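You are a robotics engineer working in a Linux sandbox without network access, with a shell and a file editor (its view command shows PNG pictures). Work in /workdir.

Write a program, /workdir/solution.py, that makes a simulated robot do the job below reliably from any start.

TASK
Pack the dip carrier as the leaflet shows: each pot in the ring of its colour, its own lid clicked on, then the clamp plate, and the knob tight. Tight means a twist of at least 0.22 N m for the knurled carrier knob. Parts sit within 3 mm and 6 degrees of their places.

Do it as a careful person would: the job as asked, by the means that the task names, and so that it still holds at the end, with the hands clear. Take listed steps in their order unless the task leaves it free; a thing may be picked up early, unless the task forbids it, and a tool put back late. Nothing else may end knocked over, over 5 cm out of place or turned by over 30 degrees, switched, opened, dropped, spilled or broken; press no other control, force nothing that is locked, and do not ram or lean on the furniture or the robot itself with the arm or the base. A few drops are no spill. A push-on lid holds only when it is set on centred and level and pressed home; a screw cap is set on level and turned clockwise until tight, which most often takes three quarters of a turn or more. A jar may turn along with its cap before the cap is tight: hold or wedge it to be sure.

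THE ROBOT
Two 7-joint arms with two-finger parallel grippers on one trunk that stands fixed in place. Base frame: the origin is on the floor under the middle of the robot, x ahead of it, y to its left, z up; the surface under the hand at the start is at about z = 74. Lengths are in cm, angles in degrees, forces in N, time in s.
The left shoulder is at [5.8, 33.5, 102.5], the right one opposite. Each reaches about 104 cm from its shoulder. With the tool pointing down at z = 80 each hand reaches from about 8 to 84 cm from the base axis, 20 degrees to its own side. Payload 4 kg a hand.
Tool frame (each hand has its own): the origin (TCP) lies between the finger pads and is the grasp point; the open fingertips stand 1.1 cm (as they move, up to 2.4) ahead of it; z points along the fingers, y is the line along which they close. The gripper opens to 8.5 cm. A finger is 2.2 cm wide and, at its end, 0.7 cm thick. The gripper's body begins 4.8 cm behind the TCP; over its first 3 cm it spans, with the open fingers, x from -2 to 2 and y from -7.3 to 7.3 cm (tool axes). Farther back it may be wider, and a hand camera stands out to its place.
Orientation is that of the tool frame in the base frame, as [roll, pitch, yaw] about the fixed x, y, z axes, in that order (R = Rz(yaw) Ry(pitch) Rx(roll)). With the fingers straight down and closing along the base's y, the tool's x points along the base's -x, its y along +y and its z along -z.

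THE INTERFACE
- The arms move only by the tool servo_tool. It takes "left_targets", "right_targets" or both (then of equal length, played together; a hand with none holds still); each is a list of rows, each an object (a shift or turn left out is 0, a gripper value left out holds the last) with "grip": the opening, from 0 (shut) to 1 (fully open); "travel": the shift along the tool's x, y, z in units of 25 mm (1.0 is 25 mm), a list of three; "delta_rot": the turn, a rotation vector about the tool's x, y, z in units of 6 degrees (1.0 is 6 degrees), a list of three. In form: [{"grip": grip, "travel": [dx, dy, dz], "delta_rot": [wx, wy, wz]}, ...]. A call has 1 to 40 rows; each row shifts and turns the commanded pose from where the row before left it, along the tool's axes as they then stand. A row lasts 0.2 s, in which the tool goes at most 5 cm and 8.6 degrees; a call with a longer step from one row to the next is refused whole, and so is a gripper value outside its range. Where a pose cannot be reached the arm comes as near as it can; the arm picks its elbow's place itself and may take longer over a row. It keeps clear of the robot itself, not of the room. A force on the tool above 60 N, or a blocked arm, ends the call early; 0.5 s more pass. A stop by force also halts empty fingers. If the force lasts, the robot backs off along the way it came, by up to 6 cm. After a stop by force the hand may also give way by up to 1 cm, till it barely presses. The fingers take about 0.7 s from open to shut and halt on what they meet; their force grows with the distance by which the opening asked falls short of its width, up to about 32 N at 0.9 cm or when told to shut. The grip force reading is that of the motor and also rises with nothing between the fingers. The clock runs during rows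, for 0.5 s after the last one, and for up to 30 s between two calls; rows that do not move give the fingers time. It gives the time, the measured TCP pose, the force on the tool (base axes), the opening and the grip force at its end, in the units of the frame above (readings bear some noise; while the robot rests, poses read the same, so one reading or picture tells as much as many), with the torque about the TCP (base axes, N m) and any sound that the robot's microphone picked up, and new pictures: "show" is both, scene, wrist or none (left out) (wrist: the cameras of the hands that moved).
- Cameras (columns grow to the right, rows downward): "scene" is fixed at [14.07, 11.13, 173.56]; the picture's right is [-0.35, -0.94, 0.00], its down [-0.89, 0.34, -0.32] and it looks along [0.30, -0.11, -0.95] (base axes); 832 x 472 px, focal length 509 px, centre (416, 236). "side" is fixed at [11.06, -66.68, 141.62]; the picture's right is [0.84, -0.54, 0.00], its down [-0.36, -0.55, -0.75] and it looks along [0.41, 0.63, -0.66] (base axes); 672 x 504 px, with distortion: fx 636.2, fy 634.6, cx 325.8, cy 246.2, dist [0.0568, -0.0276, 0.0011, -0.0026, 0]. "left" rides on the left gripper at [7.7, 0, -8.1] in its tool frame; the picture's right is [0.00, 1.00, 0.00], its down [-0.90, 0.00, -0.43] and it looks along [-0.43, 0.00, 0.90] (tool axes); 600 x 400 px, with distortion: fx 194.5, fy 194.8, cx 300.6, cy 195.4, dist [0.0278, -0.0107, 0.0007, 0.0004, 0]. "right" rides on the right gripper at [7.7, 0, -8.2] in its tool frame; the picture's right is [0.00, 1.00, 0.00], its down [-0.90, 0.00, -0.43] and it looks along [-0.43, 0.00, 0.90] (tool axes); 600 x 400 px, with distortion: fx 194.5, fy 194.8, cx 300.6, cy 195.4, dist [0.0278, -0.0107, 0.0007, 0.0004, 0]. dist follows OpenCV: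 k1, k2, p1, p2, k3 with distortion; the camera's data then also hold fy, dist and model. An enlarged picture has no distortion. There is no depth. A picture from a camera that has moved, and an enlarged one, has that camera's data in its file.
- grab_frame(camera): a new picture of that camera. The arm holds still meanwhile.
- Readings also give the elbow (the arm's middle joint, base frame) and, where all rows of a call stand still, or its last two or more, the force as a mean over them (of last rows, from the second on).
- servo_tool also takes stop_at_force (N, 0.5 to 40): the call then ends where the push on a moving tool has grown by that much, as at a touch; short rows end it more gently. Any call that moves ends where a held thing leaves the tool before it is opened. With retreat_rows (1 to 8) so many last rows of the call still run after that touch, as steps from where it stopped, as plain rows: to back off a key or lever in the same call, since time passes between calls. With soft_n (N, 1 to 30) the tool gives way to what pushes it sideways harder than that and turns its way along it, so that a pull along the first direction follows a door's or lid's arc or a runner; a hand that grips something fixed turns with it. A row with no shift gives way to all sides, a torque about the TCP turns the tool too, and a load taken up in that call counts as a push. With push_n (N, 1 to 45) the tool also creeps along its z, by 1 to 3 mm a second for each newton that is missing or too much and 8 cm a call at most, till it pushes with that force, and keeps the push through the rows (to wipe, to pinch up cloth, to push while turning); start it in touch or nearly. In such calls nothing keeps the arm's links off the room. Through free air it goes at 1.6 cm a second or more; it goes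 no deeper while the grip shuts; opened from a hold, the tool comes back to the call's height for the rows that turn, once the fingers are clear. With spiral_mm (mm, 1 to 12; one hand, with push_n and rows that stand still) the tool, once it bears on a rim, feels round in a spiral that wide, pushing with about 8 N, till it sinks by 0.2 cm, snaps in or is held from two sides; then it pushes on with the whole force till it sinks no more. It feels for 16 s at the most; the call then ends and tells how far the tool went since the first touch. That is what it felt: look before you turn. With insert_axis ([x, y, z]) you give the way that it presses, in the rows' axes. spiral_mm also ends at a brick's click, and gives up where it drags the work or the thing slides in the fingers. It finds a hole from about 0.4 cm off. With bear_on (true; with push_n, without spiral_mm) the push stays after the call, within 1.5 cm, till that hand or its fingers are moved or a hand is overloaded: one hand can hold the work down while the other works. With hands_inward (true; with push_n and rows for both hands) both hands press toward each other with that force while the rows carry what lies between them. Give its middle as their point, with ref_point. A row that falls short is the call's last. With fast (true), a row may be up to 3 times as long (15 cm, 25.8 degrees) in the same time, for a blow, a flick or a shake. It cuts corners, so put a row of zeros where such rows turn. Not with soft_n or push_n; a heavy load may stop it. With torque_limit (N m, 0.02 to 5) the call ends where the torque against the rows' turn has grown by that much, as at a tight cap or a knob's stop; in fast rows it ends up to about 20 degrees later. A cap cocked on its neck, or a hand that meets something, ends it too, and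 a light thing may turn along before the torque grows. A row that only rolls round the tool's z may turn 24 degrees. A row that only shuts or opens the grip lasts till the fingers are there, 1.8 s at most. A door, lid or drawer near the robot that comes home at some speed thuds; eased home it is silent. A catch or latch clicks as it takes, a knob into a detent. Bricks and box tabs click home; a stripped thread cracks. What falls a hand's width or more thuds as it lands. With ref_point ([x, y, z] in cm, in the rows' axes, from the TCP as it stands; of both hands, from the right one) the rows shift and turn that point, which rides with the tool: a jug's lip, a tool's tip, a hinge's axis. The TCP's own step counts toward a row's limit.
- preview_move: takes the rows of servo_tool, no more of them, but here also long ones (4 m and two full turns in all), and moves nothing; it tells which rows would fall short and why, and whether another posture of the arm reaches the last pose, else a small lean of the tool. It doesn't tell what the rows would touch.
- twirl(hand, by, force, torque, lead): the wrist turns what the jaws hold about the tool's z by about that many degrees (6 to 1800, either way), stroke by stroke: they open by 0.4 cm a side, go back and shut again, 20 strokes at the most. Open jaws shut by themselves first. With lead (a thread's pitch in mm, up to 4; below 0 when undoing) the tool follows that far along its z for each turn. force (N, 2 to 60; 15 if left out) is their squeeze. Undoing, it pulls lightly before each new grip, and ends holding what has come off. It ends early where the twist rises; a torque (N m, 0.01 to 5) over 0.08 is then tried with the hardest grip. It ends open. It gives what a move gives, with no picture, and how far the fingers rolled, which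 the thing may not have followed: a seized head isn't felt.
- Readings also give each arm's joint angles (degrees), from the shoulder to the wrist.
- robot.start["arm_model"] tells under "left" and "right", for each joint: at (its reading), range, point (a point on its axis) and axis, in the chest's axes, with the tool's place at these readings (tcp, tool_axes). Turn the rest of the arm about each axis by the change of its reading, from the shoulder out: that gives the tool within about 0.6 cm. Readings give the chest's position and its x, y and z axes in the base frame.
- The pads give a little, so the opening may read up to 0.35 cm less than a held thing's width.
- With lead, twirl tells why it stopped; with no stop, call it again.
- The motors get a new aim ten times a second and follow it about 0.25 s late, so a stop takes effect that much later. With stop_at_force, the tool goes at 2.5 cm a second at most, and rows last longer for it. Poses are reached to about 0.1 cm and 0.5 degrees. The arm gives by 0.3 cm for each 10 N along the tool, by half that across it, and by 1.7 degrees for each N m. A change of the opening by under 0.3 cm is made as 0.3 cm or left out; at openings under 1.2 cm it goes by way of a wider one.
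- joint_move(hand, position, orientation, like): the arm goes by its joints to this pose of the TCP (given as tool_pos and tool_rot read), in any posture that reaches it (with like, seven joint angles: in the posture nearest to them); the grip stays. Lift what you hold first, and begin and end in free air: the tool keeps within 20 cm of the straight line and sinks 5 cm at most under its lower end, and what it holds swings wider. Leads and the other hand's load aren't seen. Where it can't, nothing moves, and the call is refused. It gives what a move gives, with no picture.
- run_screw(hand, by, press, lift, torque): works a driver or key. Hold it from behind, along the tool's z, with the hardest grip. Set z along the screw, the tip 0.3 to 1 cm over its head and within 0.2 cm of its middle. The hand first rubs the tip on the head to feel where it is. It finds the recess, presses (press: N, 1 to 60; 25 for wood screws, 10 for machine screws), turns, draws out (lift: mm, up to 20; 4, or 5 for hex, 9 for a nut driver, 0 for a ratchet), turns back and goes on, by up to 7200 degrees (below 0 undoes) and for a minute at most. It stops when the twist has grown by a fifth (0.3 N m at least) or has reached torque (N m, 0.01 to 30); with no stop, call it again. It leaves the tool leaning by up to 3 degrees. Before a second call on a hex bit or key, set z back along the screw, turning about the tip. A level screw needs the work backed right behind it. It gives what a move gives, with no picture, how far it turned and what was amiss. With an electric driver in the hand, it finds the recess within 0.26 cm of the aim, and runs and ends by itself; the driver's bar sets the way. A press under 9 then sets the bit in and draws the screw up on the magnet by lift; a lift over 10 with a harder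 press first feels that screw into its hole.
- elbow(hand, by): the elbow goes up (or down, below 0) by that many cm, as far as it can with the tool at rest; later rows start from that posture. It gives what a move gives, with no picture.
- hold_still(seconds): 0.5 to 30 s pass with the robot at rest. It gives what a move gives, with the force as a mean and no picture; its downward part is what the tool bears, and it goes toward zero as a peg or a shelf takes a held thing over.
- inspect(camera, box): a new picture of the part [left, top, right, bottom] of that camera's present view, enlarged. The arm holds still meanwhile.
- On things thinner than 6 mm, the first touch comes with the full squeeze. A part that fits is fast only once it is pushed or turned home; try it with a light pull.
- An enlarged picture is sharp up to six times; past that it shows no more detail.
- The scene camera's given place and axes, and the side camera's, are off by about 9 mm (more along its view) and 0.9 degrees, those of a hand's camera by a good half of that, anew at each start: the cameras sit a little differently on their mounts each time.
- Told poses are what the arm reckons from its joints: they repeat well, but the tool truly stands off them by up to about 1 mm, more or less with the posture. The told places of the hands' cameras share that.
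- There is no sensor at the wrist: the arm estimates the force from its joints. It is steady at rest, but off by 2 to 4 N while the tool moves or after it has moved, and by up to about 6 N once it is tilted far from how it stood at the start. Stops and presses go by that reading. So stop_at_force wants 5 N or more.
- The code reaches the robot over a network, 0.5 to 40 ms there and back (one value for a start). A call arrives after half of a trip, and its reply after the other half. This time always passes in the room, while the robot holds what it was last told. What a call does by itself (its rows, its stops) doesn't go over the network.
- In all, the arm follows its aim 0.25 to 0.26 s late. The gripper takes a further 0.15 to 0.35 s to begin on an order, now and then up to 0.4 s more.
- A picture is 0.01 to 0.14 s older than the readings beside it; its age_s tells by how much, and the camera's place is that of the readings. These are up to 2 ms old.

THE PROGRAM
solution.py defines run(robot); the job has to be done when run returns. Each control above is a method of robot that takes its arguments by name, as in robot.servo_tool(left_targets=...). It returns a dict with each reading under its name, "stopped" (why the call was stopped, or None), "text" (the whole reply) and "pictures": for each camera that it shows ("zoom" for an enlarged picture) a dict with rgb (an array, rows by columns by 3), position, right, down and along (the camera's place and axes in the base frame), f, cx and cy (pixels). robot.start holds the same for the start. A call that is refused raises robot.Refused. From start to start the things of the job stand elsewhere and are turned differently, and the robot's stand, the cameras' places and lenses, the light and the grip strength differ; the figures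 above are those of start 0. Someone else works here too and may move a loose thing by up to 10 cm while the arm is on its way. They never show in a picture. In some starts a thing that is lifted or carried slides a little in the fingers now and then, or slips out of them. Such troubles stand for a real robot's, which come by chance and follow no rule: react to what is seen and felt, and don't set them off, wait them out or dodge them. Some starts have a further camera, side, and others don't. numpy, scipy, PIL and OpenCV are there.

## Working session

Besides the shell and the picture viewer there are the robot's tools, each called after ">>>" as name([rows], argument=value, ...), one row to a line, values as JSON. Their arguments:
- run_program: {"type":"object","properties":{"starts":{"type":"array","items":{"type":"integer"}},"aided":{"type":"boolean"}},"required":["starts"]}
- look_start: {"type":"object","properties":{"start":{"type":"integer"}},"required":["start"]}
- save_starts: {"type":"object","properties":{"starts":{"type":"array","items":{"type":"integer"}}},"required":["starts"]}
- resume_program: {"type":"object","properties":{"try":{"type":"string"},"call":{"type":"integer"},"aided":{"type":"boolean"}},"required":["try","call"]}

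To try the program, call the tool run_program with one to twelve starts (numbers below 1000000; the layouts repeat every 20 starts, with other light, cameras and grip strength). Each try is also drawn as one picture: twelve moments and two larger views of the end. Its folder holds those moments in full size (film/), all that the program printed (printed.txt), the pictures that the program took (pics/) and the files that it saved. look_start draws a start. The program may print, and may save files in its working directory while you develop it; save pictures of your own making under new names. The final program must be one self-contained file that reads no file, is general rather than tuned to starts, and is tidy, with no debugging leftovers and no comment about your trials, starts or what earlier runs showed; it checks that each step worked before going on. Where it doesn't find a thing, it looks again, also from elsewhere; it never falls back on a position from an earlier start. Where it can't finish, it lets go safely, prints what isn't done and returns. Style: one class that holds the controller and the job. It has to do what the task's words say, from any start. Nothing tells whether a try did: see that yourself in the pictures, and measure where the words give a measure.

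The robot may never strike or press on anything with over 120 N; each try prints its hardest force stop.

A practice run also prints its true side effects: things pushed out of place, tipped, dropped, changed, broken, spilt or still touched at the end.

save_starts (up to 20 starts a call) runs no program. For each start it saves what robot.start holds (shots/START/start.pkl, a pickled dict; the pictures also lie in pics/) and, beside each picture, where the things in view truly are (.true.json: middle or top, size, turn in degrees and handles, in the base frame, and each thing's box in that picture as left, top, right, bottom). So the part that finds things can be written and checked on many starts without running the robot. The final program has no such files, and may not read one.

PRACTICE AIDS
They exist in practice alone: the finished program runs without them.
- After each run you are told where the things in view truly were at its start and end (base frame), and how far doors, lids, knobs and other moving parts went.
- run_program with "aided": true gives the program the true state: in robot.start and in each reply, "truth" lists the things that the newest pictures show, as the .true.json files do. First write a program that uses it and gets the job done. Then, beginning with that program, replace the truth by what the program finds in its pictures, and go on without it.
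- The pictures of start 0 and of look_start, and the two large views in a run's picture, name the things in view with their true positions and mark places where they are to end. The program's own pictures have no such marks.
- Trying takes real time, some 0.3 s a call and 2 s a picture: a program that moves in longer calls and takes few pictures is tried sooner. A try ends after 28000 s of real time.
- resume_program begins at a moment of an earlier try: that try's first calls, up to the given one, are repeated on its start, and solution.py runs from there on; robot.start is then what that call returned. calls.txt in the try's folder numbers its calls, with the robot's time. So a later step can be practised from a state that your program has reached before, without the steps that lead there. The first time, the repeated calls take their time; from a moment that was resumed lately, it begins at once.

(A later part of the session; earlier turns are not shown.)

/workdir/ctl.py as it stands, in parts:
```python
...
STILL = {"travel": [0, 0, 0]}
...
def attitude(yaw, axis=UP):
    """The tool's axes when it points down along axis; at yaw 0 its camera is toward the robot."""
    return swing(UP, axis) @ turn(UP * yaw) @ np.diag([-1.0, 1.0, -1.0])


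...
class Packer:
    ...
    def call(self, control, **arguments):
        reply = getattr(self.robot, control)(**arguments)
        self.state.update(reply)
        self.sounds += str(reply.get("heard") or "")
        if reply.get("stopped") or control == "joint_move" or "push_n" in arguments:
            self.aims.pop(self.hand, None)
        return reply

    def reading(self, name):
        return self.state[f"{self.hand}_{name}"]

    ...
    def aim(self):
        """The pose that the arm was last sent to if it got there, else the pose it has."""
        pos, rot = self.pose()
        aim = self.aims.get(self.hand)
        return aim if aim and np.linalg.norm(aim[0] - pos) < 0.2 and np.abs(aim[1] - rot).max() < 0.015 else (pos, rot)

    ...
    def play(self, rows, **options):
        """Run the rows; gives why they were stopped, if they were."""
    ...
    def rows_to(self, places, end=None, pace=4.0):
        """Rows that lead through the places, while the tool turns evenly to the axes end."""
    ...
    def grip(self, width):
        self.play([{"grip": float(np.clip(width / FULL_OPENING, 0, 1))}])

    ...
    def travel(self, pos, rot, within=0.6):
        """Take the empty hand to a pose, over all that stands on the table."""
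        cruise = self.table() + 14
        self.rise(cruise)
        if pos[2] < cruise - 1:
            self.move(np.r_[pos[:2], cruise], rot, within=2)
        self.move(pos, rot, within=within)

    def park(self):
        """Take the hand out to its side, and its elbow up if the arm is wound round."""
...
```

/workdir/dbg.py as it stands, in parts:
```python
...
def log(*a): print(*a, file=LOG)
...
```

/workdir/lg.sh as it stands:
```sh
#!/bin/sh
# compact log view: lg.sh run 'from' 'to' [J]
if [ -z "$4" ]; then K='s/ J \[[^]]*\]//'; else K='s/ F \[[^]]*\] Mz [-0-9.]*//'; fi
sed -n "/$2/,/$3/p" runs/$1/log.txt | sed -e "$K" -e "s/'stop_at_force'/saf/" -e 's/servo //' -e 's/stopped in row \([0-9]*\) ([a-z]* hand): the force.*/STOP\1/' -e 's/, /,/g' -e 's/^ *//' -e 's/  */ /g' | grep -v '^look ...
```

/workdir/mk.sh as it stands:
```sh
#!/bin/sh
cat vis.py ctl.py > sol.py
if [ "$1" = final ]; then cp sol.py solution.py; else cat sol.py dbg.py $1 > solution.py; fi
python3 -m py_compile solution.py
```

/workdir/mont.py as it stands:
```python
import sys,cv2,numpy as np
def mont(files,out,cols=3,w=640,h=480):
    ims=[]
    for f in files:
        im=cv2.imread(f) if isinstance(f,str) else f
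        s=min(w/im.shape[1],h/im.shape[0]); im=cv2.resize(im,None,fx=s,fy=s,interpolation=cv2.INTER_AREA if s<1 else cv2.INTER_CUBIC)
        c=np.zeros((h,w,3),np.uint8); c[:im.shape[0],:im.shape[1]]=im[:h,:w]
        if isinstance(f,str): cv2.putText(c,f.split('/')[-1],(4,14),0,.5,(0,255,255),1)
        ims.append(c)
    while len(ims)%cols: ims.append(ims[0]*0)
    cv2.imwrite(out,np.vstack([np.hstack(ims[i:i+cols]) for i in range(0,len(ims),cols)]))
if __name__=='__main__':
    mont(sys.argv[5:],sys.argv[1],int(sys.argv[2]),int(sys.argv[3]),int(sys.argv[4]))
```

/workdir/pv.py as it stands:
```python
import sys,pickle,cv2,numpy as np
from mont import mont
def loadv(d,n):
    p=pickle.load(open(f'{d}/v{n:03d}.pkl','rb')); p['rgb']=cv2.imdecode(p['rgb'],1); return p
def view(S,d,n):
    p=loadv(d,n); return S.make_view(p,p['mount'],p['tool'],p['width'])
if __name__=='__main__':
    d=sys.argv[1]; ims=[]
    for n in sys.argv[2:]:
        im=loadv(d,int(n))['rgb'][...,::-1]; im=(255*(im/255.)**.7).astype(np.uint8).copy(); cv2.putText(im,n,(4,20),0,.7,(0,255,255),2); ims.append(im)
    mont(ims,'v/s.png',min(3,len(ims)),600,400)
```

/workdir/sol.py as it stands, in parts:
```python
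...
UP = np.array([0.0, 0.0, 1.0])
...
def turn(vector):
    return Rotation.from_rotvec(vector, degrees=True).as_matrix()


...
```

```bash
cd /workdir && ./lg.sh 017_start14 "> tighten" "!! tighten" | head -150 | tail -105 | cut -c1-200
```

```text
#358 r n1 g0.00 t 640.9 [54.27,5.58,84.81] [-179.8,0.3,151.3] F [0.1,-1.3,0.9] Mz -0.27 w 3.4 [ 0.05 -0. 0.06] 
#359 r n28 {'torque_limit': 0.32} t 648.2 [54.15,5.69,84.73] [-180.0,0.0,-52.6] F [-2.6,-2.7,0.6] Mz -0.18 w 3.4 [-0.07 0.11 0.06] 
#360 r n4 t 649.5 [54.16,5.7,84.73] [-179.9,0.0,-64.7] F [-1.9,0.8,-0.1] Mz -0.37 w 3.4 [-0.06 0.12 0.06] 
#361 r n1 g0.54 t 650.6 [54.29,5.6,84.77] [-179.9,0.0,-64.7] F [-0.9,-1.3,0.6] Mz -0.17 w 4.6 [0.07 0.02 0.1 ] 
STROKE 216 -0.20 
#362 r n31 t 657.3 [54.27,5.58,84.78] [-180.0,0.4,151.1] F [-0.1,-1.6,0.9] Mz -0.24 w 4.6 [ 0.05 -0. 0.03] 
#363 r n1 g0.00 t 658.9 [54.27,5.57,84.81] [-180.0,0.4,151.1] F [0.1,-1.3,1.0] Mz -0.28 w 3.36 [ 0.05 -0.01 0.06] 
#364 r n28 {'torque_limit': 0.32} t 666.6 [54.14,5.71,84.74] [179.8,0.0,-52.9] F [-2.9,-1.8,-0.3] Mz -0.03 w 3.36 [-0.08 0.13 0.07] 
#365 r n4 t 667.9 [54.16,5.72,84.74] [179.8,-0.1,-64.7] F [-1.2,1.5,1.6] Mz -0.05 w 3.36 [-0.06 0.14 0.07] 
#366 r n1 g0.54 t 669.2 [54.21,5.64,84.73] [-179.9,-0.1,-64.8] F [-0.9,-1.6,0.0] Mz -0.21 w 4.56 [-0.01 0.06 0.06] 
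STROKE 216 0.16 
#367 r n20 t 673.7 [54.23,5.61,84.84] [179.7,0.0,64.3] F [0.1,-1.0,-0.2] Mz -0.39 w 4.56 [0.01 0.03 0.15] 
#368 r n1 g0.00 t 675.5 [54.18,5.63,84.85] [179.8,0.0,64.2] F [-1.3,-0.9,0.6] Mz -0.29 w 3.36 [-0.04 0.05 0.16] 
#369 r n5 {'torque_limit': 0.32} t 677.0 [54.19,5.63,84.84] [179.7,0.0,34.4] F [-1.6,1.6,1.1] Mz -0.13 w 3.36 [-0.03 0.05 0.17] 
#370 r n4 t 678.3 [54.19,5.63,84.84] [179.6,-0.1,22.5] F [-1.7,0.2,1.7] Mz -0.18 w 3.36 [-0.03 0.05 0.17] 
#371 r n1 g0.54 t 679.4 [54.23,5.62,84.8] [179.6,-0.1,22.4] F [-1.1,-1.5,0.5] Mz -0.13 w 4.64 [0.01 0.04 0.13] 
STROKE 42 -0.05 
#372 r n20 t 683.9 [54.23,5.64,84.79] [180.0,0.3,151.4] F [-1.3,0.0,-1.0] Mz -0.33 w 4.64 [0.01 0.06 0.04] 
#373 r n1 g0.00 t 685.5 [54.21,5.6,84.81] [-179.9,0.3,151.4] F [-1.0,0.3,-0.6] Mz -0.4 w 3.4 [-0.01 0.02 0.06] 
#374 r n28 {'torque_limit': 0.32} t 693.2 [54.15,5.62,84.76] [180.0,0.3,8.7] F [-1.1,-2.3,1.2] Mz -0.41 w 3.4 [-0.07 0.04 0.09] stopped in row 20 (right hand): the torque
#375 r n4 t 694.5 [54.15,5.62,84.76] [-180.0,0.3,-2.8] F [-2.8,0.8,2.6] Mz -0.24 w 3.4 [-0.07 0.04 0.09] 
#376 r n1 g0.54 t 695.8 [54.27,5.6,84.62] [-180.0,0.3,-2.8] F [-0.9,-0.8,0.8] Mz -0.31 w 4.6 [ 0.05 0.02 -0.05] 
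STROKE 216 0.07 
#377 r n23 t 700.9 [54.21,5.57,84.63] [180.0,-0.1,152.1] F [-1.1,-1.4,0.8] Mz -0.02 w 4.6 [-0.01 -0.01 -0.12] 
#378 r n1 g0.00 t 702.5 [54.23,5.59,84.65] [180.0,-0.1,152.1] F [-0.4,-0.5,1.2] Mz 0.0 w 3.4 [ 0.01 0.01 -0.1 ] 
#379 r n28 {'torque_limit': 0.32} t 708.6 [54.16,5.65,84.58] [180.0,0.1,-51.9] F [-1.4,1.6,1.3] Mz -0.13 w 3.4 [-0.06 0.07 -0.09] 
#380 r n4 t 709.9 [54.17,5.65,84.57] [180.0,0.2,-63.8] F [-2.9,0.9,0.5] Mz -0.11 w 3.4 [-0.05 0.07 -0.1 ] 
#381 r n1 g0.54 t 711.0 [54.25,5.56,84.69] [-180.0,0.2,-63.9] F [-0.5,-0.6,0.2] Mz -0.24 w 4.6 [ 0.03 -0.02 0.02] 
STROKE 216 0.13 
#382 r n20 t 715.5 [54.24,5.58,84.69] [-180.0,-0.2,65.2] F [-0.2,-0.3,0.4] Mz -0.2 w 4.6 [ 0.02 -0. 0. ] 
#383 r n1 g0.00 t 716.7 [54.17,5.61,84.72] [-179.9,-0.2,65.3] F [-1.6,-0.3,0.2] Mz -0.24 w 3.32 [-0.05 0.03 0.03] 
#384 r n5 {'torque_limit': 0.32} t 719.0 [54.17,5.61,84.7] [-179.9,-0.1,35.3] F [0.8,-0.4,0.1] Mz -0.07 w 3.32 [-0.05 0.03 0.03] 
#385 r n4 t 720.3 [54.16,5.61,84.7] [-179.9,-0.1,23.5] F [-1.4,-1.1,1.5] Mz -0.29 w 3.32 [-0.06 0.03 0.03] 
#386 r n1 g0.54 t 721.4 [54.19,5.58,84.7] [-179.9,-0.1,23.0] F [-1.3,-0.8,0.9] Mz -0.37 w 4.56 [-0.03 -0. 0.03] 
STROKE 42 0.08 
#387 r n20 t 725.9 [54.21,5.61,84.65] [-180.0,0.1,152.1] F [-0.6,-1.5,-0.4] Mz -0.26 w 4.56 [-0.01 0.03 -0.1 ] 
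#388 r n1 g0.00 t 727.4 [54.22,5.62,84.66] [-180.0,0.1,152.1] F [-0.7,-1.8,0.3] Mz -0.31 w 3.36 [-0. 0.04 -0.09] 
#389 r n28 {'torque_limit': 0.32} t 728.4 [54.21,5.62,84.66] [-180.0,0.0,145.5] F [-2.0,-1.7,-0.1] Mz -0.48 w 3.32 [-0.01 0.04 -0.01] stopped in row 3 (right hand): the t
#390 r n4 t 729.6 [54.2,5.63,84.65] [-180.0,0.0,134.0] F [-0.1,-1.5,0.6] Mz 0.02 w 3.32 [-0.02 0.05 -0.02] 
#391 r n1 g0.54 t 730.8 [54.21,5.63,84.67] [180.0,0.0,133.5] F [0.0,-1.1,0.4] Mz -0.12 w 4.6 [-0.01 0.05 -0. ] 
STROKE 216 0.14 
#392 r n12 t 733.6 [54.2,5.61,84.71] [179.9,0.0,65.2] F [-0.3,-1.1,0.5] Mz -0.34 w 4.6 [-0.02 0.03 0.02] 
#393 r n1 g0.00 t 735.0 [54.18,5.62,84.72] [179.9,0.0,65.2] F [-0.2,-1.2,0.8] Mz -0.38 w 3.36 [-0.04 0.04 0.03] 
#394 r n5 {'torque_limit': 0.32} t 735.7 [54.17,5.6,84.72] [179.9,-0.1,64.5] F [-0.9,-1.3,-0.3] Mz -0.35 w 3.36 [-0.05 0.02 0.05] stopped in row 2 (right hand): the torqu
#395 r n4 t 737.0 [54.22,5.66,84.71] [-179.9,0.0,53.5] F [-2.0,0.1,0.5] Mz -0.27 w 3.4 [-0. 0.08 0.04] {'heard': 'snap,snap'}
#396 r n1 g0.54 t 738.1 [54.28,5.57,84.72] [-179.9,0.0,53.0] F [-1.2,-0.2,0.6] Mz -0.46 w 4.6 [ 0.06 -0.01 0.05] 
STROKE 42 0.19 pop,popsnap,snap
#397 r n4 t 739.4 [54.28,5.59,84.71] [180.0,0.0,65.2] F [-0.8,-0.3,1.0] Mz -0.2 w 4.6 [0.06 0.01 0.02] 
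#398 r n1 g0.00 t 741.2 [54.2,5.64,84.74] [-179.9,0.0,65.3] F [-5.1,1.2,2.1] Mz 0.02 w 3.36 [-0.02 0.06 0.05] 
#399 r n5 {'torque_limit': 0.32} t 742.4 [54.21,5.64,84.73] [-179.8,-0.1,53.9] F [-0.2,0.5,-0.1] Mz -0.36 w 3.36 [-0.01 0.06 0.06] stopped in row 3 (right hand): the torq
#400 r n4 t 743.7 [54.18,5.6,84.71] [-179.7,-0.1,42.9] F [-1.7,1.0,1.7] Mz 0.13 w 3.4 [-0.04 0.02 0.04] 
#401 r n1 g0.54 t 744.8 [54.22,5.55,84.66] [-179.7,-0.1,42.4] F [0.5,-2.5,1.0] Mz -0.35 w 4.6 [-0. -0.03 -0.01] {'heard': 'snap'}
STROKE 42 0.48 pop,popsnap,snappopsnap
#402 r n6 t 746.5 [54.2,5.55,84.67] [-179.8,-0.1,65.2] F [0.4,-1.0,0.5] Mz -0.23 w 4.6 [-0.02 -0.03 -0.02] 
#403 r n1 g0.00 t 748.3 [54.17,5.56,84.68] [-179.8,-0.1,65.1] F [-0.5,0.0,0.3] Mz -0.18 w 3.36 [-0.05 -0.02 -0.01] {'heard': 'pop'}
#404 r n5 {'torque_limit': 0.32} t 749.4 [54.18,5.58,84.68] [179.9,0.1,56.7] F [-1.1,-0.9,-0.4] Mz -0.48 w 3.36 [-0.04 -0. 0.01] stopped in row 3 (right hand): the torque
#405 r n4 t 750.9 [54.18,5.58,84.67] [-179.9,0.1,45.1] F [-1.9,-0.1,0.6] Mz 0.04 w 3.4 [-0.04 -0. -0. ] 
#406 r n1 g0.54 t 752.0 [54.2,5.52,84.66] [-179.9,0.1,44.5] F [-1.2,-1.4,1.2] Mz -0.27 w 4.6 [-0.02 -0.06 -0.01] {'heard': 'snap'}
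STROKE 42 0.31 pop,popsnap,snappopsnappopsnap
#407 r n5 t 753.5 [54.18,5.56,84.7] [-180.0,0.1,64.9] F [-0.3,-1.9,0.5] Mz -0.29 w 4.6 [-0.04 -0.02 0.01] 
#408 r n1 g0.00 t 754.6 [54.15,5.57,84.7] [-180.0,0.1,64.8] F [-1.2,-2.0,1.5] Mz -0.3 w 3.36 [-0.07 -0.01 0.01] {'heard': 'pop'}
#409 r n5 {'torque_limit': 0.32} t 755.6 [54.17,5.57,84.72] [-180.0,0.1,57.2] F [-1.7,-1.0,2.1] Mz -0.43 w 3.36 [-0.05 -0.01 0.05] stopped in row 3 (right hand): the torq
#410 r n4 t 756.9 [54.18,5.59,84.71] [-179.9,0.1,46.1] F [-2.3,-1.3,0.1] Mz 0.05 w 3.4 [-0.04 0.01 0.04] 
#411 r n1 g0.54 t 758.0 [54.19,5.59,84.71] [-179.9,0.1,45.5] F [-1.3,-1.5,0.1] Mz -0.18 w 4.6 [-0.03 0.01 0.04] {'heard': 'snap'}
STROKE 42 0.23 pop,popsnap,snappopsnappopsnappopsnap
#412 r n5 t 759.5 [54.23,5.54,84.69] [-180.0,0.1,65.2] F [-0.6,-1.1,1.3] Mz -0.12 w 4.6 [ 0.01 -0.04 0. ] 
#413 r n1 g0.00 t 761.1 [54.18,5.57,84.7] [-179.8,0.3,65.1] F [-3.4,-2.7,1.7] Mz -0.19 w 3.36 [-0.04 -0.01 0.01] {'heard': 'pop'}
#414 r n5 {'torque_limit': 0.32} t 762.2 [54.21,5.68,84.69] [-180.0,0.0,55.7] F [-2.6,-1.3,0.7] Mz -0.22 w 3.36 [-0.01 0.1 0.02] stopped in row 4 (right hand): the torque
#415 r n4 t 763.5 [54.16,5.59,84.72] [-179.9,0.1,44.2] F [-2.4,-1.1,0.7] Mz -0.05 w 3.4 [-0.06 0.01 0.05] 
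#416 r n1 g0.54 t 764.6 [54.23,5.59,84.71] [-179.9,0.0,43.7] F [-0.8,-0.5,1.3] Mz -0.32 w 4.6 [0.01 0.01 0.04] {'heard': 'snap'}
STROKE 42 0.27 pop,popsnap,snappopsnappopsnappopsnappopsnap
#417 r n5 t 766.2 [54.19,5.58,84.62] [180.0,0.1,64.8] F [-0.6,-1.7,0.7] Mz -0.19 w 4.6 [-0.03 -0. -0.07] 
#418 r n1 g0.00 t 767.3 [54.17,5.59,84.72] [-179.9,0.0,64.8] F [-1.8,-2.0,0.5] Mz -0.32 w 3.36 [-0.05 0.01 0.03] {'heard': 'pop'}
#419 r n5 {'torque_limit': 0.32} t 768.4 [54.17,5.61,84.7] [-180.0,0.0,55.9] F [-0.9,-1.2,1.2] Mz -0.32 w 3.36 [-0.05 0.03 0.03] stopped in row 3 (right hand): the torque
#420 r n4 t 769.7 [54.15,5.58,84.69] [-179.8,0.0,44.4] F [-3.2,-0.6,0.6] Mz 0.01 w 3.4 [-0.07 -0. 0.02] 
#421 r n1 g0.54 t 770.8 [54.22,5.61,84.68] [-179.8,0.1,43.9] F [-0.4,-1.1,0.6] Mz -0.13 w 4.6 [-0. 0.03 0.01] {'heard': 'snap'}
STROKE 42 0.14 pop,popsnap,snappopsnappopsnappopsnappopsnappopsnap
#422 r n5 t 772.3 [54.24,5.57,84.7] [-179.9,0.0,65.1] F [0.0,-0.7,-0.1] Mz -0.23 w 4.6 [ 0.02 -0.01 0.01] 
#423 r n1 g0.00 t 773.9 [54.19,5.61,84.73] [-179.8,0.0,65.1] F [-0.7,-0.9,-0.2] Mz -0.35 w 3.36 [-0.03 0.03 0.04] {'heard': 'pop'}
#424 r n5 {'torque_limit': 0.32} t 774.9 [54.16,5.56,84.72] [-179.8,0.0,57.5] F [-1.1,0.2,0.5] Mz -0.37 w 3.32 [-0.06 -0.02 0.05] stopped in row 3 (right hand): the torqu
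#425 r n4 t 776.2 [54.19,5.61,84.71] [-179.8,0.1,46.4] F [-2.5,-2.6,0.3] Mz 0.0 w 3.4 [-0.03 0.03 0.04] {'heard': 'pop'}
#426 r n1 g0.54 t 777.3 [54.23,5.6,84.74] [-179.8,0.1,45.9] F [-0.8,-0.6,-0.5] Mz -0.27 w 4.56 [0.01 0.02 0.07] {'heard': 'snap'}
STROKE 42 0.27 pop,popsnap,snappopsnappopsnappopsnappopsnappopsnappopsnappopsnap
#427 r n5 t 778.8 [54.21,5.61,84.71] [-179.9,0.1,65.2] F [-0.6,-1.6,-0.6] Mz -0.3 w 4.56 [-0.01 0.03 0.02] 
#428 r n1 g0.00 t 779.9 [54.17,5.62,84.73] [-179.9,0.1,65.2] F [-2.1,-1.6,1.0] Mz -0.26 w 3.36 [-0.05 0.04 0.04] {'heard': 'pop'}
#429 r n5 {'torque_limit': 0.32} t 781.0 [54.2,5.66,84.73] [-179.8,0.1,55.5] F [0.2,-0.6,0.7] Mz -0.36 w 3.36 [-0.02 0.08 0.06] stopped in row 3 (right hand): the torque 
#430 r n4 t 782.3 [54.16,5.61,84.72] [-179.8,0.0,44.1] F [-2.7,0.7,1.4] Mz 0.14 w 3.4 [-0.06 0.03 0.05] 
#431 r n1 g0.54 t 783.4 [54.19,5.53,84.63] [-179.8,0.0,43.6] F [-1.3,-1.1,0.1] Mz -0.49 w 4.6 [-0.03 -0.05 -0.04] {'heard': 'snap'}
STROKE 42 0.63 pop,popsnap,snappopsnappopsnappopsnappopsnappopsnappopsnappopsnappopsnap
#432 r n5 t 784.9 [54.18,5.55,84.66] [-179.9,0.0,65.2] F [-0.5,-0.7,0.9] Mz -0.15 w 4.6 [-0.04 -0.03 -0.03] 
#433 r n1 g0.00 t 786.5 [54.16,5.56,84.66] [-179.9,0.0,65.2] F [-0.6,-0.2,1.0] Mz -0.21 w 3.36 [-0.06 -0.02 -0.03] {'heard': 'pop'}
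#434 r n5 {'torque_limit': 0.32} t 787.7 [54.17,5.62,84.65] [-179.8,0.0,55.0] F [-1.8,-0.1,0.6] Mz -0.28 w 3.36 [-0.05 0.04 -0.02] stopped in row 3 (right hand): the torq
#435 r n4 t 789.0 [54.12,5.57,84.64] [-179.8,0.1,43.7] F [-1.4,1.0,1.3] Mz 0.01 w 3.4 [-0.1 -0.01 -0.03] 
#436 r n1 g0.54 t 790.1 [54.17,5.51,84.66] [-179.8,0.0,43.2] F [-0.8,-0.6,-1.0] Mz -0.4 w 4.6 [-0.05 -0.07 -0.01] {'heard': 'snap'}
STROKE 42 0.41 pop,popsnap,snappopsnappopsnappopsnappopsnappopsnappopsnappopsnappopsnappopsnap
#437 r n5 t 791.6 [54.16,5.53,84.67] [-179.9,0.0,65.0] F [-1.3,-1.4,-1.6] Mz -0.41 w 4.6 [-0.06 -0.05 -0.02] 
#438 r n1 g0.00 t 793.2 [54.14,5.54,84.68] [-179.9,0.0,64.9] F [-1.1,-0.8,-1.4] Mz -0.57 w 3.36 [-0.08 -0.04 -0.01] {'heard': 'pop'}
#439 r n5 {'torque_limit': 0.32} t 794.1 [54.17,5.59,84.68] [-179.9,0.1,61.0] F [-0.6,-1.3,-0.1] Mz -0.88 w 3.32 [-0.05 0.01 0.01] stopped in row 2 (right hand): the torq
#440 r n4 t 795.4 [54.16,5.6,84.68] [-179.9,0.1,50.2] F [0.3,-0.9,-0.3] Mz -0.13 w 3.36 [-0.06 0.02 0.01] 
#441 r n1 g0.54 t 796.5 [54.16,5.6,84.68] [-179.9,0.1,49.7] F [-0.1,-0.8,-0.5] Mz -0.53 w 4.56 [-0.06 0.02 0.01] {'heard': 'snap'}
STROKE 42 0.40 pop,popsnap,snappopsnappopsnappopsnappopsnappopsnappopsnappopsnappopsnappopsnappopsnap
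#442 r n5 t 798.0 [54.17,5.56,84.59] [-180.0,0.0,65.4] F [-1.5,-0.8,0.3] Mz -0.38 w 4.56 [-0.05 -0.02 -0.1 ] 
#443 r n1 g0.00 t 799.1 [54.21,5.65,84.7] [-179.7,0.1,65.4] F [-1.4,-0.1,-0.1] Mz -0.45 w 3.36 [-0.01 0.07 0.01] {'heard': 'pop'}
#444 r n5 {'torque_limit': 0.32} t 800.1 [54.14,5.56,84.69] [180.0,0.0,57.3] F [-2.8,-1.3,2.3] Mz -0.42 w 3.32 [-0.08 -0.02 0.02] stopped in row 3 (right hand): the torqu
#445 r n4 t 801.5 [54.18,5.63,84.67] [-179.8,0.0,46.4] F [-2.3,1.5,1.5] Mz -0.02 w 3.36 [-0.04 0.05 -0. ] 
```

```bash
cd /workdir && for r in 7 10 11 13 15 16 18 19 8 9 12; do echo -n "$r: "; grep "STROKE" runs/017_start$r/log.txt | awk '{printf "%s%s ", ($2==216?"L":""),$3}'; echo; done; ls runs/017_start14 | grep -v pkl; tail -5 runs/017_start14/calls.txt | cut -c1-300
```

```text
7: L0.23 0.04 L0.02 L0.10 0.08 L-0.03 L0.03 L0.09 L-0.11 L0.04 L0.10 L0.06 L0.17 0.16 0.13 0.38 0.58 0.27 0.57 0.48 
10: L0.09 L0.26 -0.02 L0.18 -0.01 L-0.05 L0.14 -0.06 L0.10 -0.02 L-0.02 L-0.16 L0.10 0.04 L-0.02 L0.25 0.46 0.51 
11: L-0.01 L0.03 L-0.10 L-0.01 L0.04 L0.00 L-0.02 L0.01 L0.01 L0.03 L0.16 0.37 0.37 0.33 0.27 0.15 0.37 0.12 0.34 0.10 L0.18 0.37 0.24 0.25 0.55 0.01 L0.11 0.47 0.31 
13: L0.05 L0.02 L-0.02 L0.00 L0.07 L0.03 L0.03 L-0.05 L-0.01 L0.02 L0.19 0.66 0.46 0.55 
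15: L0.00 L0.03 L-0.04 L0.14 0.03 L0.09 L0.01 L0.01 L0.03 L0.01 L0.01 L0.27 0.45 0.41 0.21 0.32 0.21 0.24 0.39 0.38 
16: L-0.02 L0.01 L0.04 L-0.07 L0.01 L-0.01 L0.03 L-0.01 L0.02 L0.01 L0.25 0.48 0.48 L0.34 0.32 
18: L0.00 L0.14 0.06 L0.00 L-0.10 L0.00 L0.03 L0.09 L0.02 L-0.13 L-0.10 L0.03 L0.09 L0.10 -0.03 L0.06 L0.36 0.45 
19: L0.01 L0.07 L0.00 L0.02 L-0.02 L0.08 L-0.05 L-0.05 L0.00 L0.06 L0.22 0.17 0.36 0.15 0.38 0.23 0.34 0.32 
8: L0.10 0.07 L0.02 L0.15 0.12 0.02 L-0.01 L0.01 L-0.04 L0.03 L0.10 L0.02 L0.15 0.01 L-0.03 L0.38 0.52 0.05 L0.18 0.21 0.23 0.24 0.25 0.10 0.39 0.20 0.10 L0.14 0.22 0.50 0.36 
9: L0.00 L0.27 0.03 L-0.02 L0.14 0.02 L0.10 0.08 L-0.01 L0.17 0.18 0.04 L0.07 L0.14 -0.02 L0.17 0.13 0.43 0.52 0.12 0.24 0.45 0.32 
12: L-0.01 L0.13 -0.05 L0.03 L0.03 L0.11 0.01 L0.03 L-0.07 L-0.07 L0.02 L0.14 0.07 L0.16 0.24 0.29 0.43 
calls.txt
film
film.png
log.txt
pics
printed.txt
solution.py
1483 2334.7 s servo_tool
1484 2335.9 s servo_tool
1485 2337.1 s servo_tool
1486 2338.3 s servo_tool
1487 2341.9 s servo_tool
```

```bash
cd /workdir && cat > t9.py <<'EOF'
import re,glob,numpy as np,collections
allp=collections.defaultdict(list)
for d in sorted(glob.glob('runs/01[67]_*')):
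    L=open(d+'/log.txt').read().split('\n'); out=[]
    for i,l in enumerate(L):
        if 'STROKE' in l:
            y=[float(re.findall(r'\[([^\]]*)\]',re.sub(r"\{[^}]*\}",'',x))[1].split(',')[2]) for x in L[i-4:i]]
            back=(y[2]-y[3]+180)%360-180; turned=(y[0]-y[3])%360
            tw=float(l.split()[2]); allp[round(back,1)].append(tw)
            snd=''.join(re.findall(r"'heard': '([^']*)'",''.join(L[i-5:i])))
            out.append(f"{turned:.0f}:{back:.1f}"+('p'*snd.count('pop'))+('s'*snd.count('snap')))
    if out: print(d[5:],' '.join(out[:34]))
for k in sorted(allp): print(k,len(allp[k]),'%.3f %.3f'%(np.mean(allp[k]),np.std(allp[k])))
EOF
python3 t9.py; python3 - <<'EOF'
import sys; sys.path.insert(0,'/workdir')
import pv
p=pv.loadv('/workdir/runs/017_start14',60); print({k:v for k,v in p.items() if k!='rgb'})
EOF
```

```text
016_start17 216:0.2 216:0.0 216:0.2 216:0.1 216:0.0 216:0.2 216:0.1 216:0.2 216:0.1 216:0.1 84:0.5
016_start6 216:0.0 42:0.0 42:0.0 42:0.0 42:0.0 42:0.0 42:0.0 42:0.0 42:0.0 42:0.0 42:0.0 42:0.0 42:0.0 42:0.5 42:0.0 42:0.0 42:0.0 42:0.0 42:0.0 42:0.0 42:0.0 42:-0.5 42:0.0 42:0.0 42:0.1 42:0.0 217:0.2 216:0.0 216:0.0 90:0.1 176:0.5ppss 17:0.5
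017_start10 37:-0.1 216:0.0 42:0.0 216:0.0 42:0.0 216:0.1 216:0.0 42:0.0 216:0.0 42:0.0 216:0.1 216:0.0 76:0.1 42:0.0 173:0.0ps 188:0.5ps 12:0.5 13:0.5
017_start11 216:0.2 217:0.1 217:0.2 216:0.1 216:0.1 217:0.1 216:0.2 217:0.1 217:0.2 217:0.2 119:0.1 42:0.1 30:0.0ps 14:1.0ppss 26:0.5 13:0.2 31:0.5 12:0.1ps 31:0.6 12:0.3 14:0.5 33:0.5 12:0.0 12:0.0 31:0.5 14:0.0 14:0.3 33:0.6 13:0.1
017_start12 216:0.0 216:0.1 42:0.0 216:0.5 216:0.0 216:0.1 42:0.0 216:0.0 216:0.0 216:0.0 37:0.0 216:0.0 42:0.0 63:0.0 32:0.0 35:0.5 19:0.5
017_start13 216:0.2 216:0.0 216:-0.1 216:0.0 216:0.0 216:0.1 216:0.0 216:0.1 216:0.0 216:0.0 83:0.6 16:0.7pppsss 13:0.6 14:0.2
017_start14 216:0.0 216:0.1 42:0.0 216:0.0 216:-0.4 216:0.1 216:0.0 216:0.0 216:0.1 42:0.1 154:0.0 216:0.1 42:0.5 19:0.5 12:0.5ppss 23:0.5ps 21:0.6ps 19:0.6ps 21:0.5ps 21:0.5ps 19:0.5ppss 22:0.5ps 22:0.5ps 15:0.5ps 20:0.5ps 16:0.5ps 20:0.5ps 21:0.6ps 16:0.6ps 16:0.6ps 20:0.5ps 20:0.5ps 15:0.5ps 21:0.5ps
017_start15 216:0.0 216:-0.3 216:-0.5 216:-0.2 42:0.4 216:-0.5 132:0.0 216:0.0 216:0.2 216:0.0 216:0.0 144:0.5 42:1.0ps 18:0.5ps 19:0.6 19:0.5 19:0.5 20:0.5 21:0.5 20:0.5
017_start16 217:0.1 217:0.1 217:0.1 217:0.1 217:0.2 216:0.0 216:0.0 217:0.2 216:0.1 216:0.0 70:0.1 22:0.0 12:0.1 13:0.6 12:0.1
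017_start18 216:0.1 216:0.0 42:0.0 216:0.1 216:0.0 216:0.1 217:0.1 216:-0.5 216:-0.1 217:0.2 129:-0.2 38:0.0 77:0.0 58:0.6pppsss 13:0.1 13:0.0 15:0.0 15:0.0
017_start19 216:0.0 216:0.0 216:0.1 216:0.1 216:-0.1 216:-0.4 216:0.0 216:0.0 216:0.0 216:0.0 68:0.0 26:0.1pppsss 13:0.5 20:0.5 21:0.5 20:0.5 20:0.4 20:0.5
017_start7 216:0.1 42:0.0 216:0.0 216:0.0 42:0.1 216:0.0 216:0.1 216:0.2 216:0.0 216:0.0 216:0.0 141:0.0 32:0.5 30:0.1 24:0.5 13:0.5ps 13:1.0ps 14:1.0 15:1.0 12:0.0
017_start8 216:0.0 42:0.0 216:0.1 216:0.0 42:-0.5 42:0.0 216:-0.4 216:0.0 216:-0.1 216:0.1 216:-0.5 216:-0.4 132:0.0 25:0.2 18:0.5pppsss 20:0.5ps 25:1.0 13:0.0 14:0.1 13:0.3 12:0.0 12:0.1 33:0.5 13:0.0 13:0.6 12:0.5 13:0.0 13:0.3 12:0.0 13:0.0 12:0.2
017_start9 216:0.2 216:-0.3 42:0.1 216:0.0 216:-0.3 42:0.0 172:0.0 42:0.0 216:-0.1 216:-0.5 42:0.0 42:0.0 216:0.0 216:0.1 42:0.0 56:0.3 19:0.0 14:0.5ps 18:0.6ps 26:0.0ps 26:0.5 29:0.6 29:0.5
-0.5 7 0.081 0.061
-0.4 4 0.005 0.054
-0.3 3 0.147 0.098
-0.2 2 0.020 0.120
-0.1 6 0.003 0.043
0.0 172 0.073 0.120
0.1 65 0.070 0.113
0.2 31 0.089 0.150
0.3 12 0.100 0.140
0.4 5 0.150 0.120
0.5 132 0.264 0.141
0.6 30 0.277 0.146
0.7 2 0.485 0.175
0.8 2 0.335 0.045
1.0 8 0.446 0.149
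1.1 1 0.400 0.000
{'position': array([57.63, -7.08, 88.04]), 'right': array([ 0.8515,  0.5244, -0.0015]), 'down': array([ 0.4751, -0.7703,  0.4254]), 'along': array([ 0.2219, -0.3629, -0.9051]), 'f': 415.1, 'cx': 301.4, 'cy': 158.0, 'age_s': 0.024, 'tool': (array([ 61.58, -13.55,  79.91]), array([[-5.23982714e-01,  8.51726934e-01, -1.82905214e-03],
       [ 8.51721745e-01,  5.23985906e-01,  2.97308183e-03],
       [ 3.49065142e-03, -1.22298005e-16, -9.99993908e-01]])), 'hand': 'right', 'width': 3.76, 'mount': array([-0.26734835,  0.31270329, -0.09871128,  0.2698552 , -0.04722939,
        0.06145016])}
```

```bash
cd /workdir && cat > e11.py <<'EOF'
def MAIN(p):
    p.hand='left'; p.park(); p.hand='right'
    pos=np.array([54.2,5.6,90.]); p.travel(pos,attitude(65))
    def m(): return p.reading('moment')
    for k in range(3):
        out=[]
        for _ in range(5):
            r=p.call('hold_still',seconds=0.5); out.append(m()[2])
        for _ in range(3):
            r=p.call('hold_still',seconds=4); out.append(m()[2])
        for _ in range(3):
            p.play([STILL]*8); out.append(m()[2])
        p.grip(3); out.append(m()[2]); p.grip(6); out.append(m()[2])
        print(out)
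        p.play(p.rows_to([pos],turn(UP*-12)@p.aim()[1])+[STILL]*2)
    print(r['text'])
    for sign in (-1,1):
        out=[]
        for k in range(12):
            p.play(p.rows_to([pos],turn(UP*sign*6)@p.aim()[1])+[STILL]*2); out.append(m()[2])
        print(sign,out)
    out=[]
    for k in range(12):
        p.play(p.rows_to([pos+[0,0.1*(k%2),0]])+[STILL]*2); out.append(m()[2])
    print('shift',out)
EOF
./mk.sh e11.py
```

```text
(no output)
```

>>> run_program(starts=[14,13])

```text
start 14: the program ran to its end; ended at 147 s after 82 calls; force stops 0; side effects: none; picture: runs/018_start14/film.png
truly, at the start (base frame, cm): slate dip carrier middle [54.2, 5.6, 78.5], turned -89.0 degrees; red dip pot middle [69.0, -24.3, 76.5], turned 163.0 degrees; yellow dip pot middle [50.7, 24.4, 76.8], turned 128.0 degrees; green dip pot middle [43.7, 23.1, 76.8], turned 88.0 degrees; blue dip pot middle [51.8, -28.1, 76.8], turned -14.0 degrees; white dip pot middle [41.2, 30.0, 76.8], turned 159.0 degrees; clamp plate middle [61.6, -13.5, 75.6], turned 90.0 degrees; red dip lid middle [59.1, 23.7, 75.3], turned 90.0 degrees; yellow dip lid middle [50.0, -12.0, 75.3], turned 90.0 degrees; green dip lid middle [59.2, 32.7, 75.3], turned 90.0 degrees; blue dip lid middle [50.2, 32.8, 75.3], turned 90.0 degrees; white dip lid middle [43.3, -29.0, 75.3], turned -105.0 degrees; knurled carrier knob middle [64.0, -32.7, 75.5], turned 16.0 degrees; dip pot board middle [52.2, 30.8, 74.4], turned -90.0 degrees; dip lid board middle [52.8, -19.0, 74.4], turned -90.0 degrees; dip carrier leaflet middle [83.8, 9.4, 87.3], turned -80.0 degrees
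truly, at the end (base frame, cm): slate dip carrier middle [54.2, 5.6, 78.5], turned -89.0 degrees; red dip pot middle [69.0, -24.3, 76.5], turned 163.0 degrees; yellow dip pot middle [50.7, 24.4, 76.8], turned 128.0 degrees; green dip pot middle [43.7, 23.1, 76.8], turned 88.0 degrees; blue dip pot middle [51.8, -28.1, 76.8], turned -14.0 degrees; white dip pot middle [41.2, 30.0, 76.8], turned 159.0 degrees; clamp plate middle [61.6, -13.5, 75.6], turned 90.0 degrees; red dip lid middle [59.1, 23.7, 75.3], turned 90.0 degrees; yellow dip lid middle [50.0, -12.0, 75.3], turned 90.0 degrees; green dip lid middle [59.2, 32.7, 75.3], turned 90.0 degrees; blue dip lid middle [50.2, 32.8, 75.3], turned 90.0 degrees; white dip lid middle [43.3, -29.0, 75.3], turned -105.0 degrees; knurled carrier knob middle [64.0, -32.7, 75.5], turned 16.0 degrees; dip lid board middle [52.8, -19.0, 74.4], turned -90.0 degrees; dip pot board middle [52.2, 30.8, 74.4], turned -90.0 degrees; dip carrier leaflet middle [83.8, 9.4, 87.3], turned -80.0 degrees
[-0.12, -0.12, -0.12, -0.11, -0.13, -0.12, -0.13, -0.12, -0.11, -0.12, -0.12, -0.12, -0.12]
[-0.42, -0.42, -0.43, -0.44, -0.42, -0.42, -0.42, -0.41, -0.42, -0.41, -0.41, -0.41, -0.42]
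[-0.35, -0.34, -0.35, -0.35, -0.35, -0.34, -0.35, -0.33, -0.35, -0.35, -0.34, -0.34, -0.35]
time_s: 97.7
left_tool_pos: [37.97, 41.96, 100.06]
left_tool_rot: [-179.8, 0.0, -105.3]
left_force: [0.1, 0.6, 0.7]
left_mean force: [0.09, 0.58, 0.77]
left_moment: [-0.05, 0.06, -0.04]
left_gripper_width: 8.52
left_finger_force: 0.0
left_joint angles: [-32.8, 7.2, -18.8, 108.2, 2.4, 64.8, 118.5]
left_elbow: [9.9, 36.2, 144.31]
right_tool_pos: [54.23, 5.6, 89.86]
right_tool_rot: [180.0, 0.2, -139.1]
right_force: [-0.7, -0.5, -0.6]
right_mean force: [-0.77, -0.56, -0.48]
right_moment: [0.36, -0.24, -0.33]
right_gripper_width: 6.0
right_finger_force: 0.0
right_joint angles: [20.0, 57.2, -49.4, 57.3, 40.3, 80.1, 160.6]
right_elbow: [39.3, -21.7, 125.71]
chest position: [0.0, 0.0, 102.49]
chest axes: [[1.0, 0.0, 0.0], [0.0, 1.0, 0.0], [0.0, 0.0, 1.0]]
-1 [-0.27, -0.37, -0.12, -0.29, -0.16, -0.09, -0.22, -0.27, -0.04, -0.33, -0.09, -0.22]
1 [-0.32, -0.27, -0.32, -0.37, -0.25, -0.28, -0.24, -0.43, -0.36, -0.3, -0.32, -0.23]
shift [-0.23, -0.27, -0.2, -0.12, -0.34, -0.16, -0.14, -0.32, -0.3, -0.19, -0.22, -0.26]
twists  calls 82 pics 0 sim 147.4 real 114

start 13: the program ran to its end; ended at 150 s after 82 calls; force stops 0; side effects: none; picture: runs/018_start13/film.png
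truly, at the start (base frame, cm): slate dip carrier middle [43.0, 1.4, 78.5], turned -90.0 degrees; red dip pot middle [28.5, -17.0, 76.8], turned 15.0 degrees; yellow dip pot middle [40.5, 21.6, 76.8], turned 176.0 degrees; green dip pot middle [31.8, 19.0, 76.8], turned 90.0 degrees; blue dip pot middle [53.6, -37.5, 76.6], turned -158.0 degrees; white dip pot middle [31.0, 30.8, 76.8], turned 24.0 degrees; clamp plate middle [51.6, -18.5, 75.6], turned 90.0 degrees; red dip lid middle [49.1, 17.9, 75.3], turned 180.0 degrees; yellow dip lid middle [40.8, -16.0, 75.3], turned -163.0 degrees; green dip lid middle [52.1, 31.0, 75.3], turned -14.0 degrees; blue dip lid middle [40.0, 29.9, 75.3], turned 114.0 degrees; white dip lid middle [30.1, -35.5, 75.3], turned 34.0 degrees; knurled carrier knob middle [43.2, -34.8, 76.0], turned -15.0 degrees; dip pot board middle [42.8, 26.0, 74.4], turned -90.0 degrees; dip lid board middle [42.8, -24.0, 74.4], turned -90.0 degrees; dip carrier leaflet middle [74.6, -0.6, 87.3], turned -81.0 degrees
truly, at the end (base frame, cm): slate dip carrier middle [43.0, 1.4, 78.5], turned -90.0 degrees; red dip pot middle [28.5, -17.0, 76.8], turned 15.0 degrees; yellow dip pot middle [40.5, 21.6, 76.8], turned 176.0 degrees; green dip pot middle [31.8, 19.0, 76.8], turned 90.0 degrees; blue dip pot middle [53.6, -37.5, 76.6], turned -158.0 degrees; white dip pot middle [31.0, 30.8, 76.8], turned 24.0 degrees; clamp plate middle [51.6, -18.5, 75.6], turned 90.0 degrees; red dip lid middle [49.1, 17.9, 75.3], turned 180.0 degrees; yellow dip lid middle [40.8, -16.0, 75.3], turned -163.0 degrees; green dip lid middle [52.1, 31.0, 75.3], turned -14.0 degrees; blue dip lid middle [40.0, 29.9, 75.3], turned 114.0 degrees; white dip lid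 middle [30.1, -35.5, 75.3], turned 34.0 degrees; knurled carrier knob middle [43.2, -34.8, 76.0], turned -15.0 degrees; dip carrier leaflet middle [74.6, -0.6, 87.3], turned -81.0 degrees; dip pot board middle [42.8, 26.0, 74.4], turned -90.0 degrees; dip lid board middle [42.8, -24.0, 74.4], turned -90.0 degrees
[-0.05, -0.04, -0.05, -0.04, -0.05, -0.04, -0.05, -0.04, -0.05, -0.04, -0.05, -0.04, -0.05]
[0.01, 0.02, 0.01, 0.01, 0.01, 0.01, 0.0, 0.0, 0.0, 0.0, 0.01, 0.01, 0.01]
[0.09, 0.09, 0.09, 0.09, 0.09, 0.1, 0.1, 0.1, 0.1, 0.1, 0.1, 0.11, 0.1]
time_s: 99.2
left_tool_pos: [37.93, 41.96, 100.0]
left_tool_rot: [179.9, -0.1, -105.1]
left_force: [0.3, -2.0, -0.4]
left_mean force: [0.33, -1.93, -0.37]
left_moment: [0.21, 0.12, -0.14]
left_gripper_width: 8.53
left_finger_force: 0.2
left_joint angles: [-40.7, 8.1, -28.1, 107.9, 4.2, 65.1, 116.2]
left_elbow: [9.91, 37.09, 144.19]
right_tool_pos: [54.27, 5.59, 90.07]
right_tool_rot: [179.8, 0.2, -139.4]
right_force: [0.9, -1.7, -1.5]
right_mean force: [0.89, -1.75, -1.46]
right_moment: [0.2, 0.12, 0.1]
right_gripper_width: 5.96
right_finger_force: 0.1
right_joint angles: [19.8, 57.1, -49.5, 57.1, 40.2, 80.4, 160.5]
right_elbow: [39.3, -21.8, 125.7]
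chest position: [-0.01, -0.01, 102.48]
chest axes: [[1.0, 0.0, 0.0], [0.0, 1.0, 0.0], [0.0, 0.0, 1.0]]
-1 [0.02, 0.07, -0.03, -0.09, -0.02, 0.01, -0.01, -0.13, -0.06, 0.01, 0.06, 0.01]
1 [-0.08, 0.01, -0.13, -0.05, 0.06, 0.12, 0.16, 0.1, 0.03, -0.08, -0.02, -0.01]
shift [-0.01, -0.05, -0.11, -0.09, -0.09, -0.1, -0.1, -0.05, -0.07, -0.09, -0.03, 0.01]
twists  calls 82 pics 0 sim 149.8 real 116
```

```bash
cd /workdir && grep -c "'stop_at_force': 7" runs/017*/log.txt; grep -h '!!' runs/017*/log.txt | sort | uniq -c; for r in 7 10 11 13 15 16 18 19 8 9 12 14; do echo "$r: plans $(grep -c PLAN runs/017_start$r/log.txt) surveys $(grep -c '> survey' runs/017_start$r/log.txt) find $(grep -c '> find_carrier' runs/017_start$r/log.txt)"; done; ./lg.sh 017_start16 "> press_lids_again" "> tighten" | head -50
```

```text
runs/017_start10/log.txt:24
runs/017_start11/log.txt:26
runs/017_start12/log.txt:25
runs/017_start13/log.txt:25
runs/017_start14/log.txt:25
runs/017_start15/log.txt:24
runs/017_start16/log.txt:25
runs/017_start18/log.txt:24
runs/017_start19/log.txt:24
runs/017_start7/log.txt:24
runs/017_start8/log.txt:26
runs/017_start9/log.txt:25
      6 !! pack: it didn't get tight
      1 !! pack: it doesn't sit in its place
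      6 !! tighten: it didn't get tight
7: plans 12 surveys 2 find 2
10: plans 12 surveys 2 find 2
11: plans 12 surveys 2 find 2
13: plans 12 surveys 5 find 2
15: plans 12 surveys 2 find 2
16: plans 12 surveys 2 find 3
18: plans 13 surveys 3 find 2
19: plans 12 surveys 2 find 2
8: plans 13 surveys 4 find 2
9: plans 12 surveys 2 find 2
12: plans 13 surveys 3 find 2
14: plans 12 surveys 2 find 7
> press_lids_again (after call 397)
> on_seat ('knob',None) (after call 397)
#398 r n6 t 742.2 [42.86,-3.87,92.03] [-179.5,0.4,52.0] F [-0.7,-0.7,-0.1] Mz 0.04 w 4.61 [ 0.4 -0.19 -0.05] 
fit knob [42.41 -3.51 84.02] t0.3 s0.93 d [-0.34 0.35 -0.06] pics [66]
#400 r n17 t 746.2 [42.68,-3.79,93.02] [179.9,0.1,158.4] F [-1.1,0.1,0.6] Mz 0.11 w 4.61 [-0.07 0.07 -0.06] 
fit knob [42.41 -3.52 84.05] t0.4 s0.91 d [-0.34 0.34 -0.02] pics [67]
#402 r n15 t 749.8 [42.69,-3.84,93.05] [-179.9,0.0,68.7] F [-0.8,0.6,-0.4] Mz 0.21 w 4.61 [-0.06 0.02 -0.03] 
fit knob [42.4 -3.52 84.02] t0.2 s0.92 d [-0.35 0.34 -0.06] pics [68]
#404 r n15 t 753.4 [42.67,-3.8,93.01] [180.0,0.1,-21.1] F [-0.3,-0.9,0.5] Mz 0.07 w 4.61 [-0.08 0.06 -0.07] 
fit knob [42.4 -3.51 84.05] t0.2 s0.93 d [-0.35 0.34 -0.03] pics [69]
!! pack: it doesn't sit in its place
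> put_back (after call 405)
> find_carrier (after call 405)
#406 r n1 g1.00 t 754.7 [42.67,-3.8,93.01] [180.0,0.1,-21.1] F [-0.2,-0.9,0.6] Mz 0.07 w 8.51 
#407 r n29 t 761.1 [49.52,-0.07,99.45] [179.9,0.2,179.0] F [-0.5,0.0,-0.7] Mz 0.15 w 8.51 [ 0.02 -0.03 -0.13] 
fit carrier [42.36 -3.5 75.53] t0.1 s0.72 d [ 0.03 -0.09 -0.05] pics [70]
#409 r n6 t 763.0 [43.84,-3.17,88.53] [-179.7,0.0,-165.5] F [0.0,0.4,-0.1] Mz 0.17 w 8.51 [ 0.02 -0.05 -0.05] 
#411 r n9 t 765.4 [39.78,-1.99,95.5] [-179.8,0.0,149.4] F [-1.2,0.8,-0.6] Mz 0.06 w 8.51 [-0. -0.02 -0.08] 
#413 r n8 t 767.5 [42.85,-5.47,89.05] [179.7,0.2,104.3] F [-0.6,0.3,-0.5] Mz 0.13 w 8.51 [-0.01 -0.04 -0.03] 
#415 r n13 t 770.7 [41.06,-4.27,88.44] [-179.9,0.1,29.5] F [-0.2,-0.7,-0.3] Mz -0.05 w 8.51 [ 0. -0.04 -0.14] 
fit carrier [42.39 -3.52 75.58] t0.0 s0.67 d [ 0.03 -0.02 -0. ] pics [71,72,73,74]
> pack ('knob',None) (after call 416)
> on_seat ('knob',None) (after call 416)
#417 r n4 t 772.2 [41.09,-4.34,92.01] [-179.9,0.1,29.5] F [0.3,-0.1,-0.5] Mz 0.01 w 8.51 [ 0.02 -0.07 -0.07] 
fit knob [42.44 -3.51 84.08] t0.2 s0.91 d [ 0.04 0.01 -0.74] pics [75]
> tighten (after call 418)
> press_lids_again (after call 430)
> on_seat ('knob',None) (after call 430)
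#431 r n6 t 794.0 [42.33,-3.56,92.08] [179.8,0.1,52.7] F [-0.4,0.3,-0.2] Mz 0.0 w 4.61 [-0.08 -0.02 0. ] 
fit knob [42.4 -3.51 84.03] t0.1 s0.92 d [ 0. 0.01 -0.05] pics [76]
> put_back (after call 432)
#433 r n12 t 797.0 [37.28,-41.93,100.17] [-179.8,-0.1,104.2] F [-0.3,0.6,0.1] Mz 0.13 w 4.61 [-0.72 0.07 0.19] 
```

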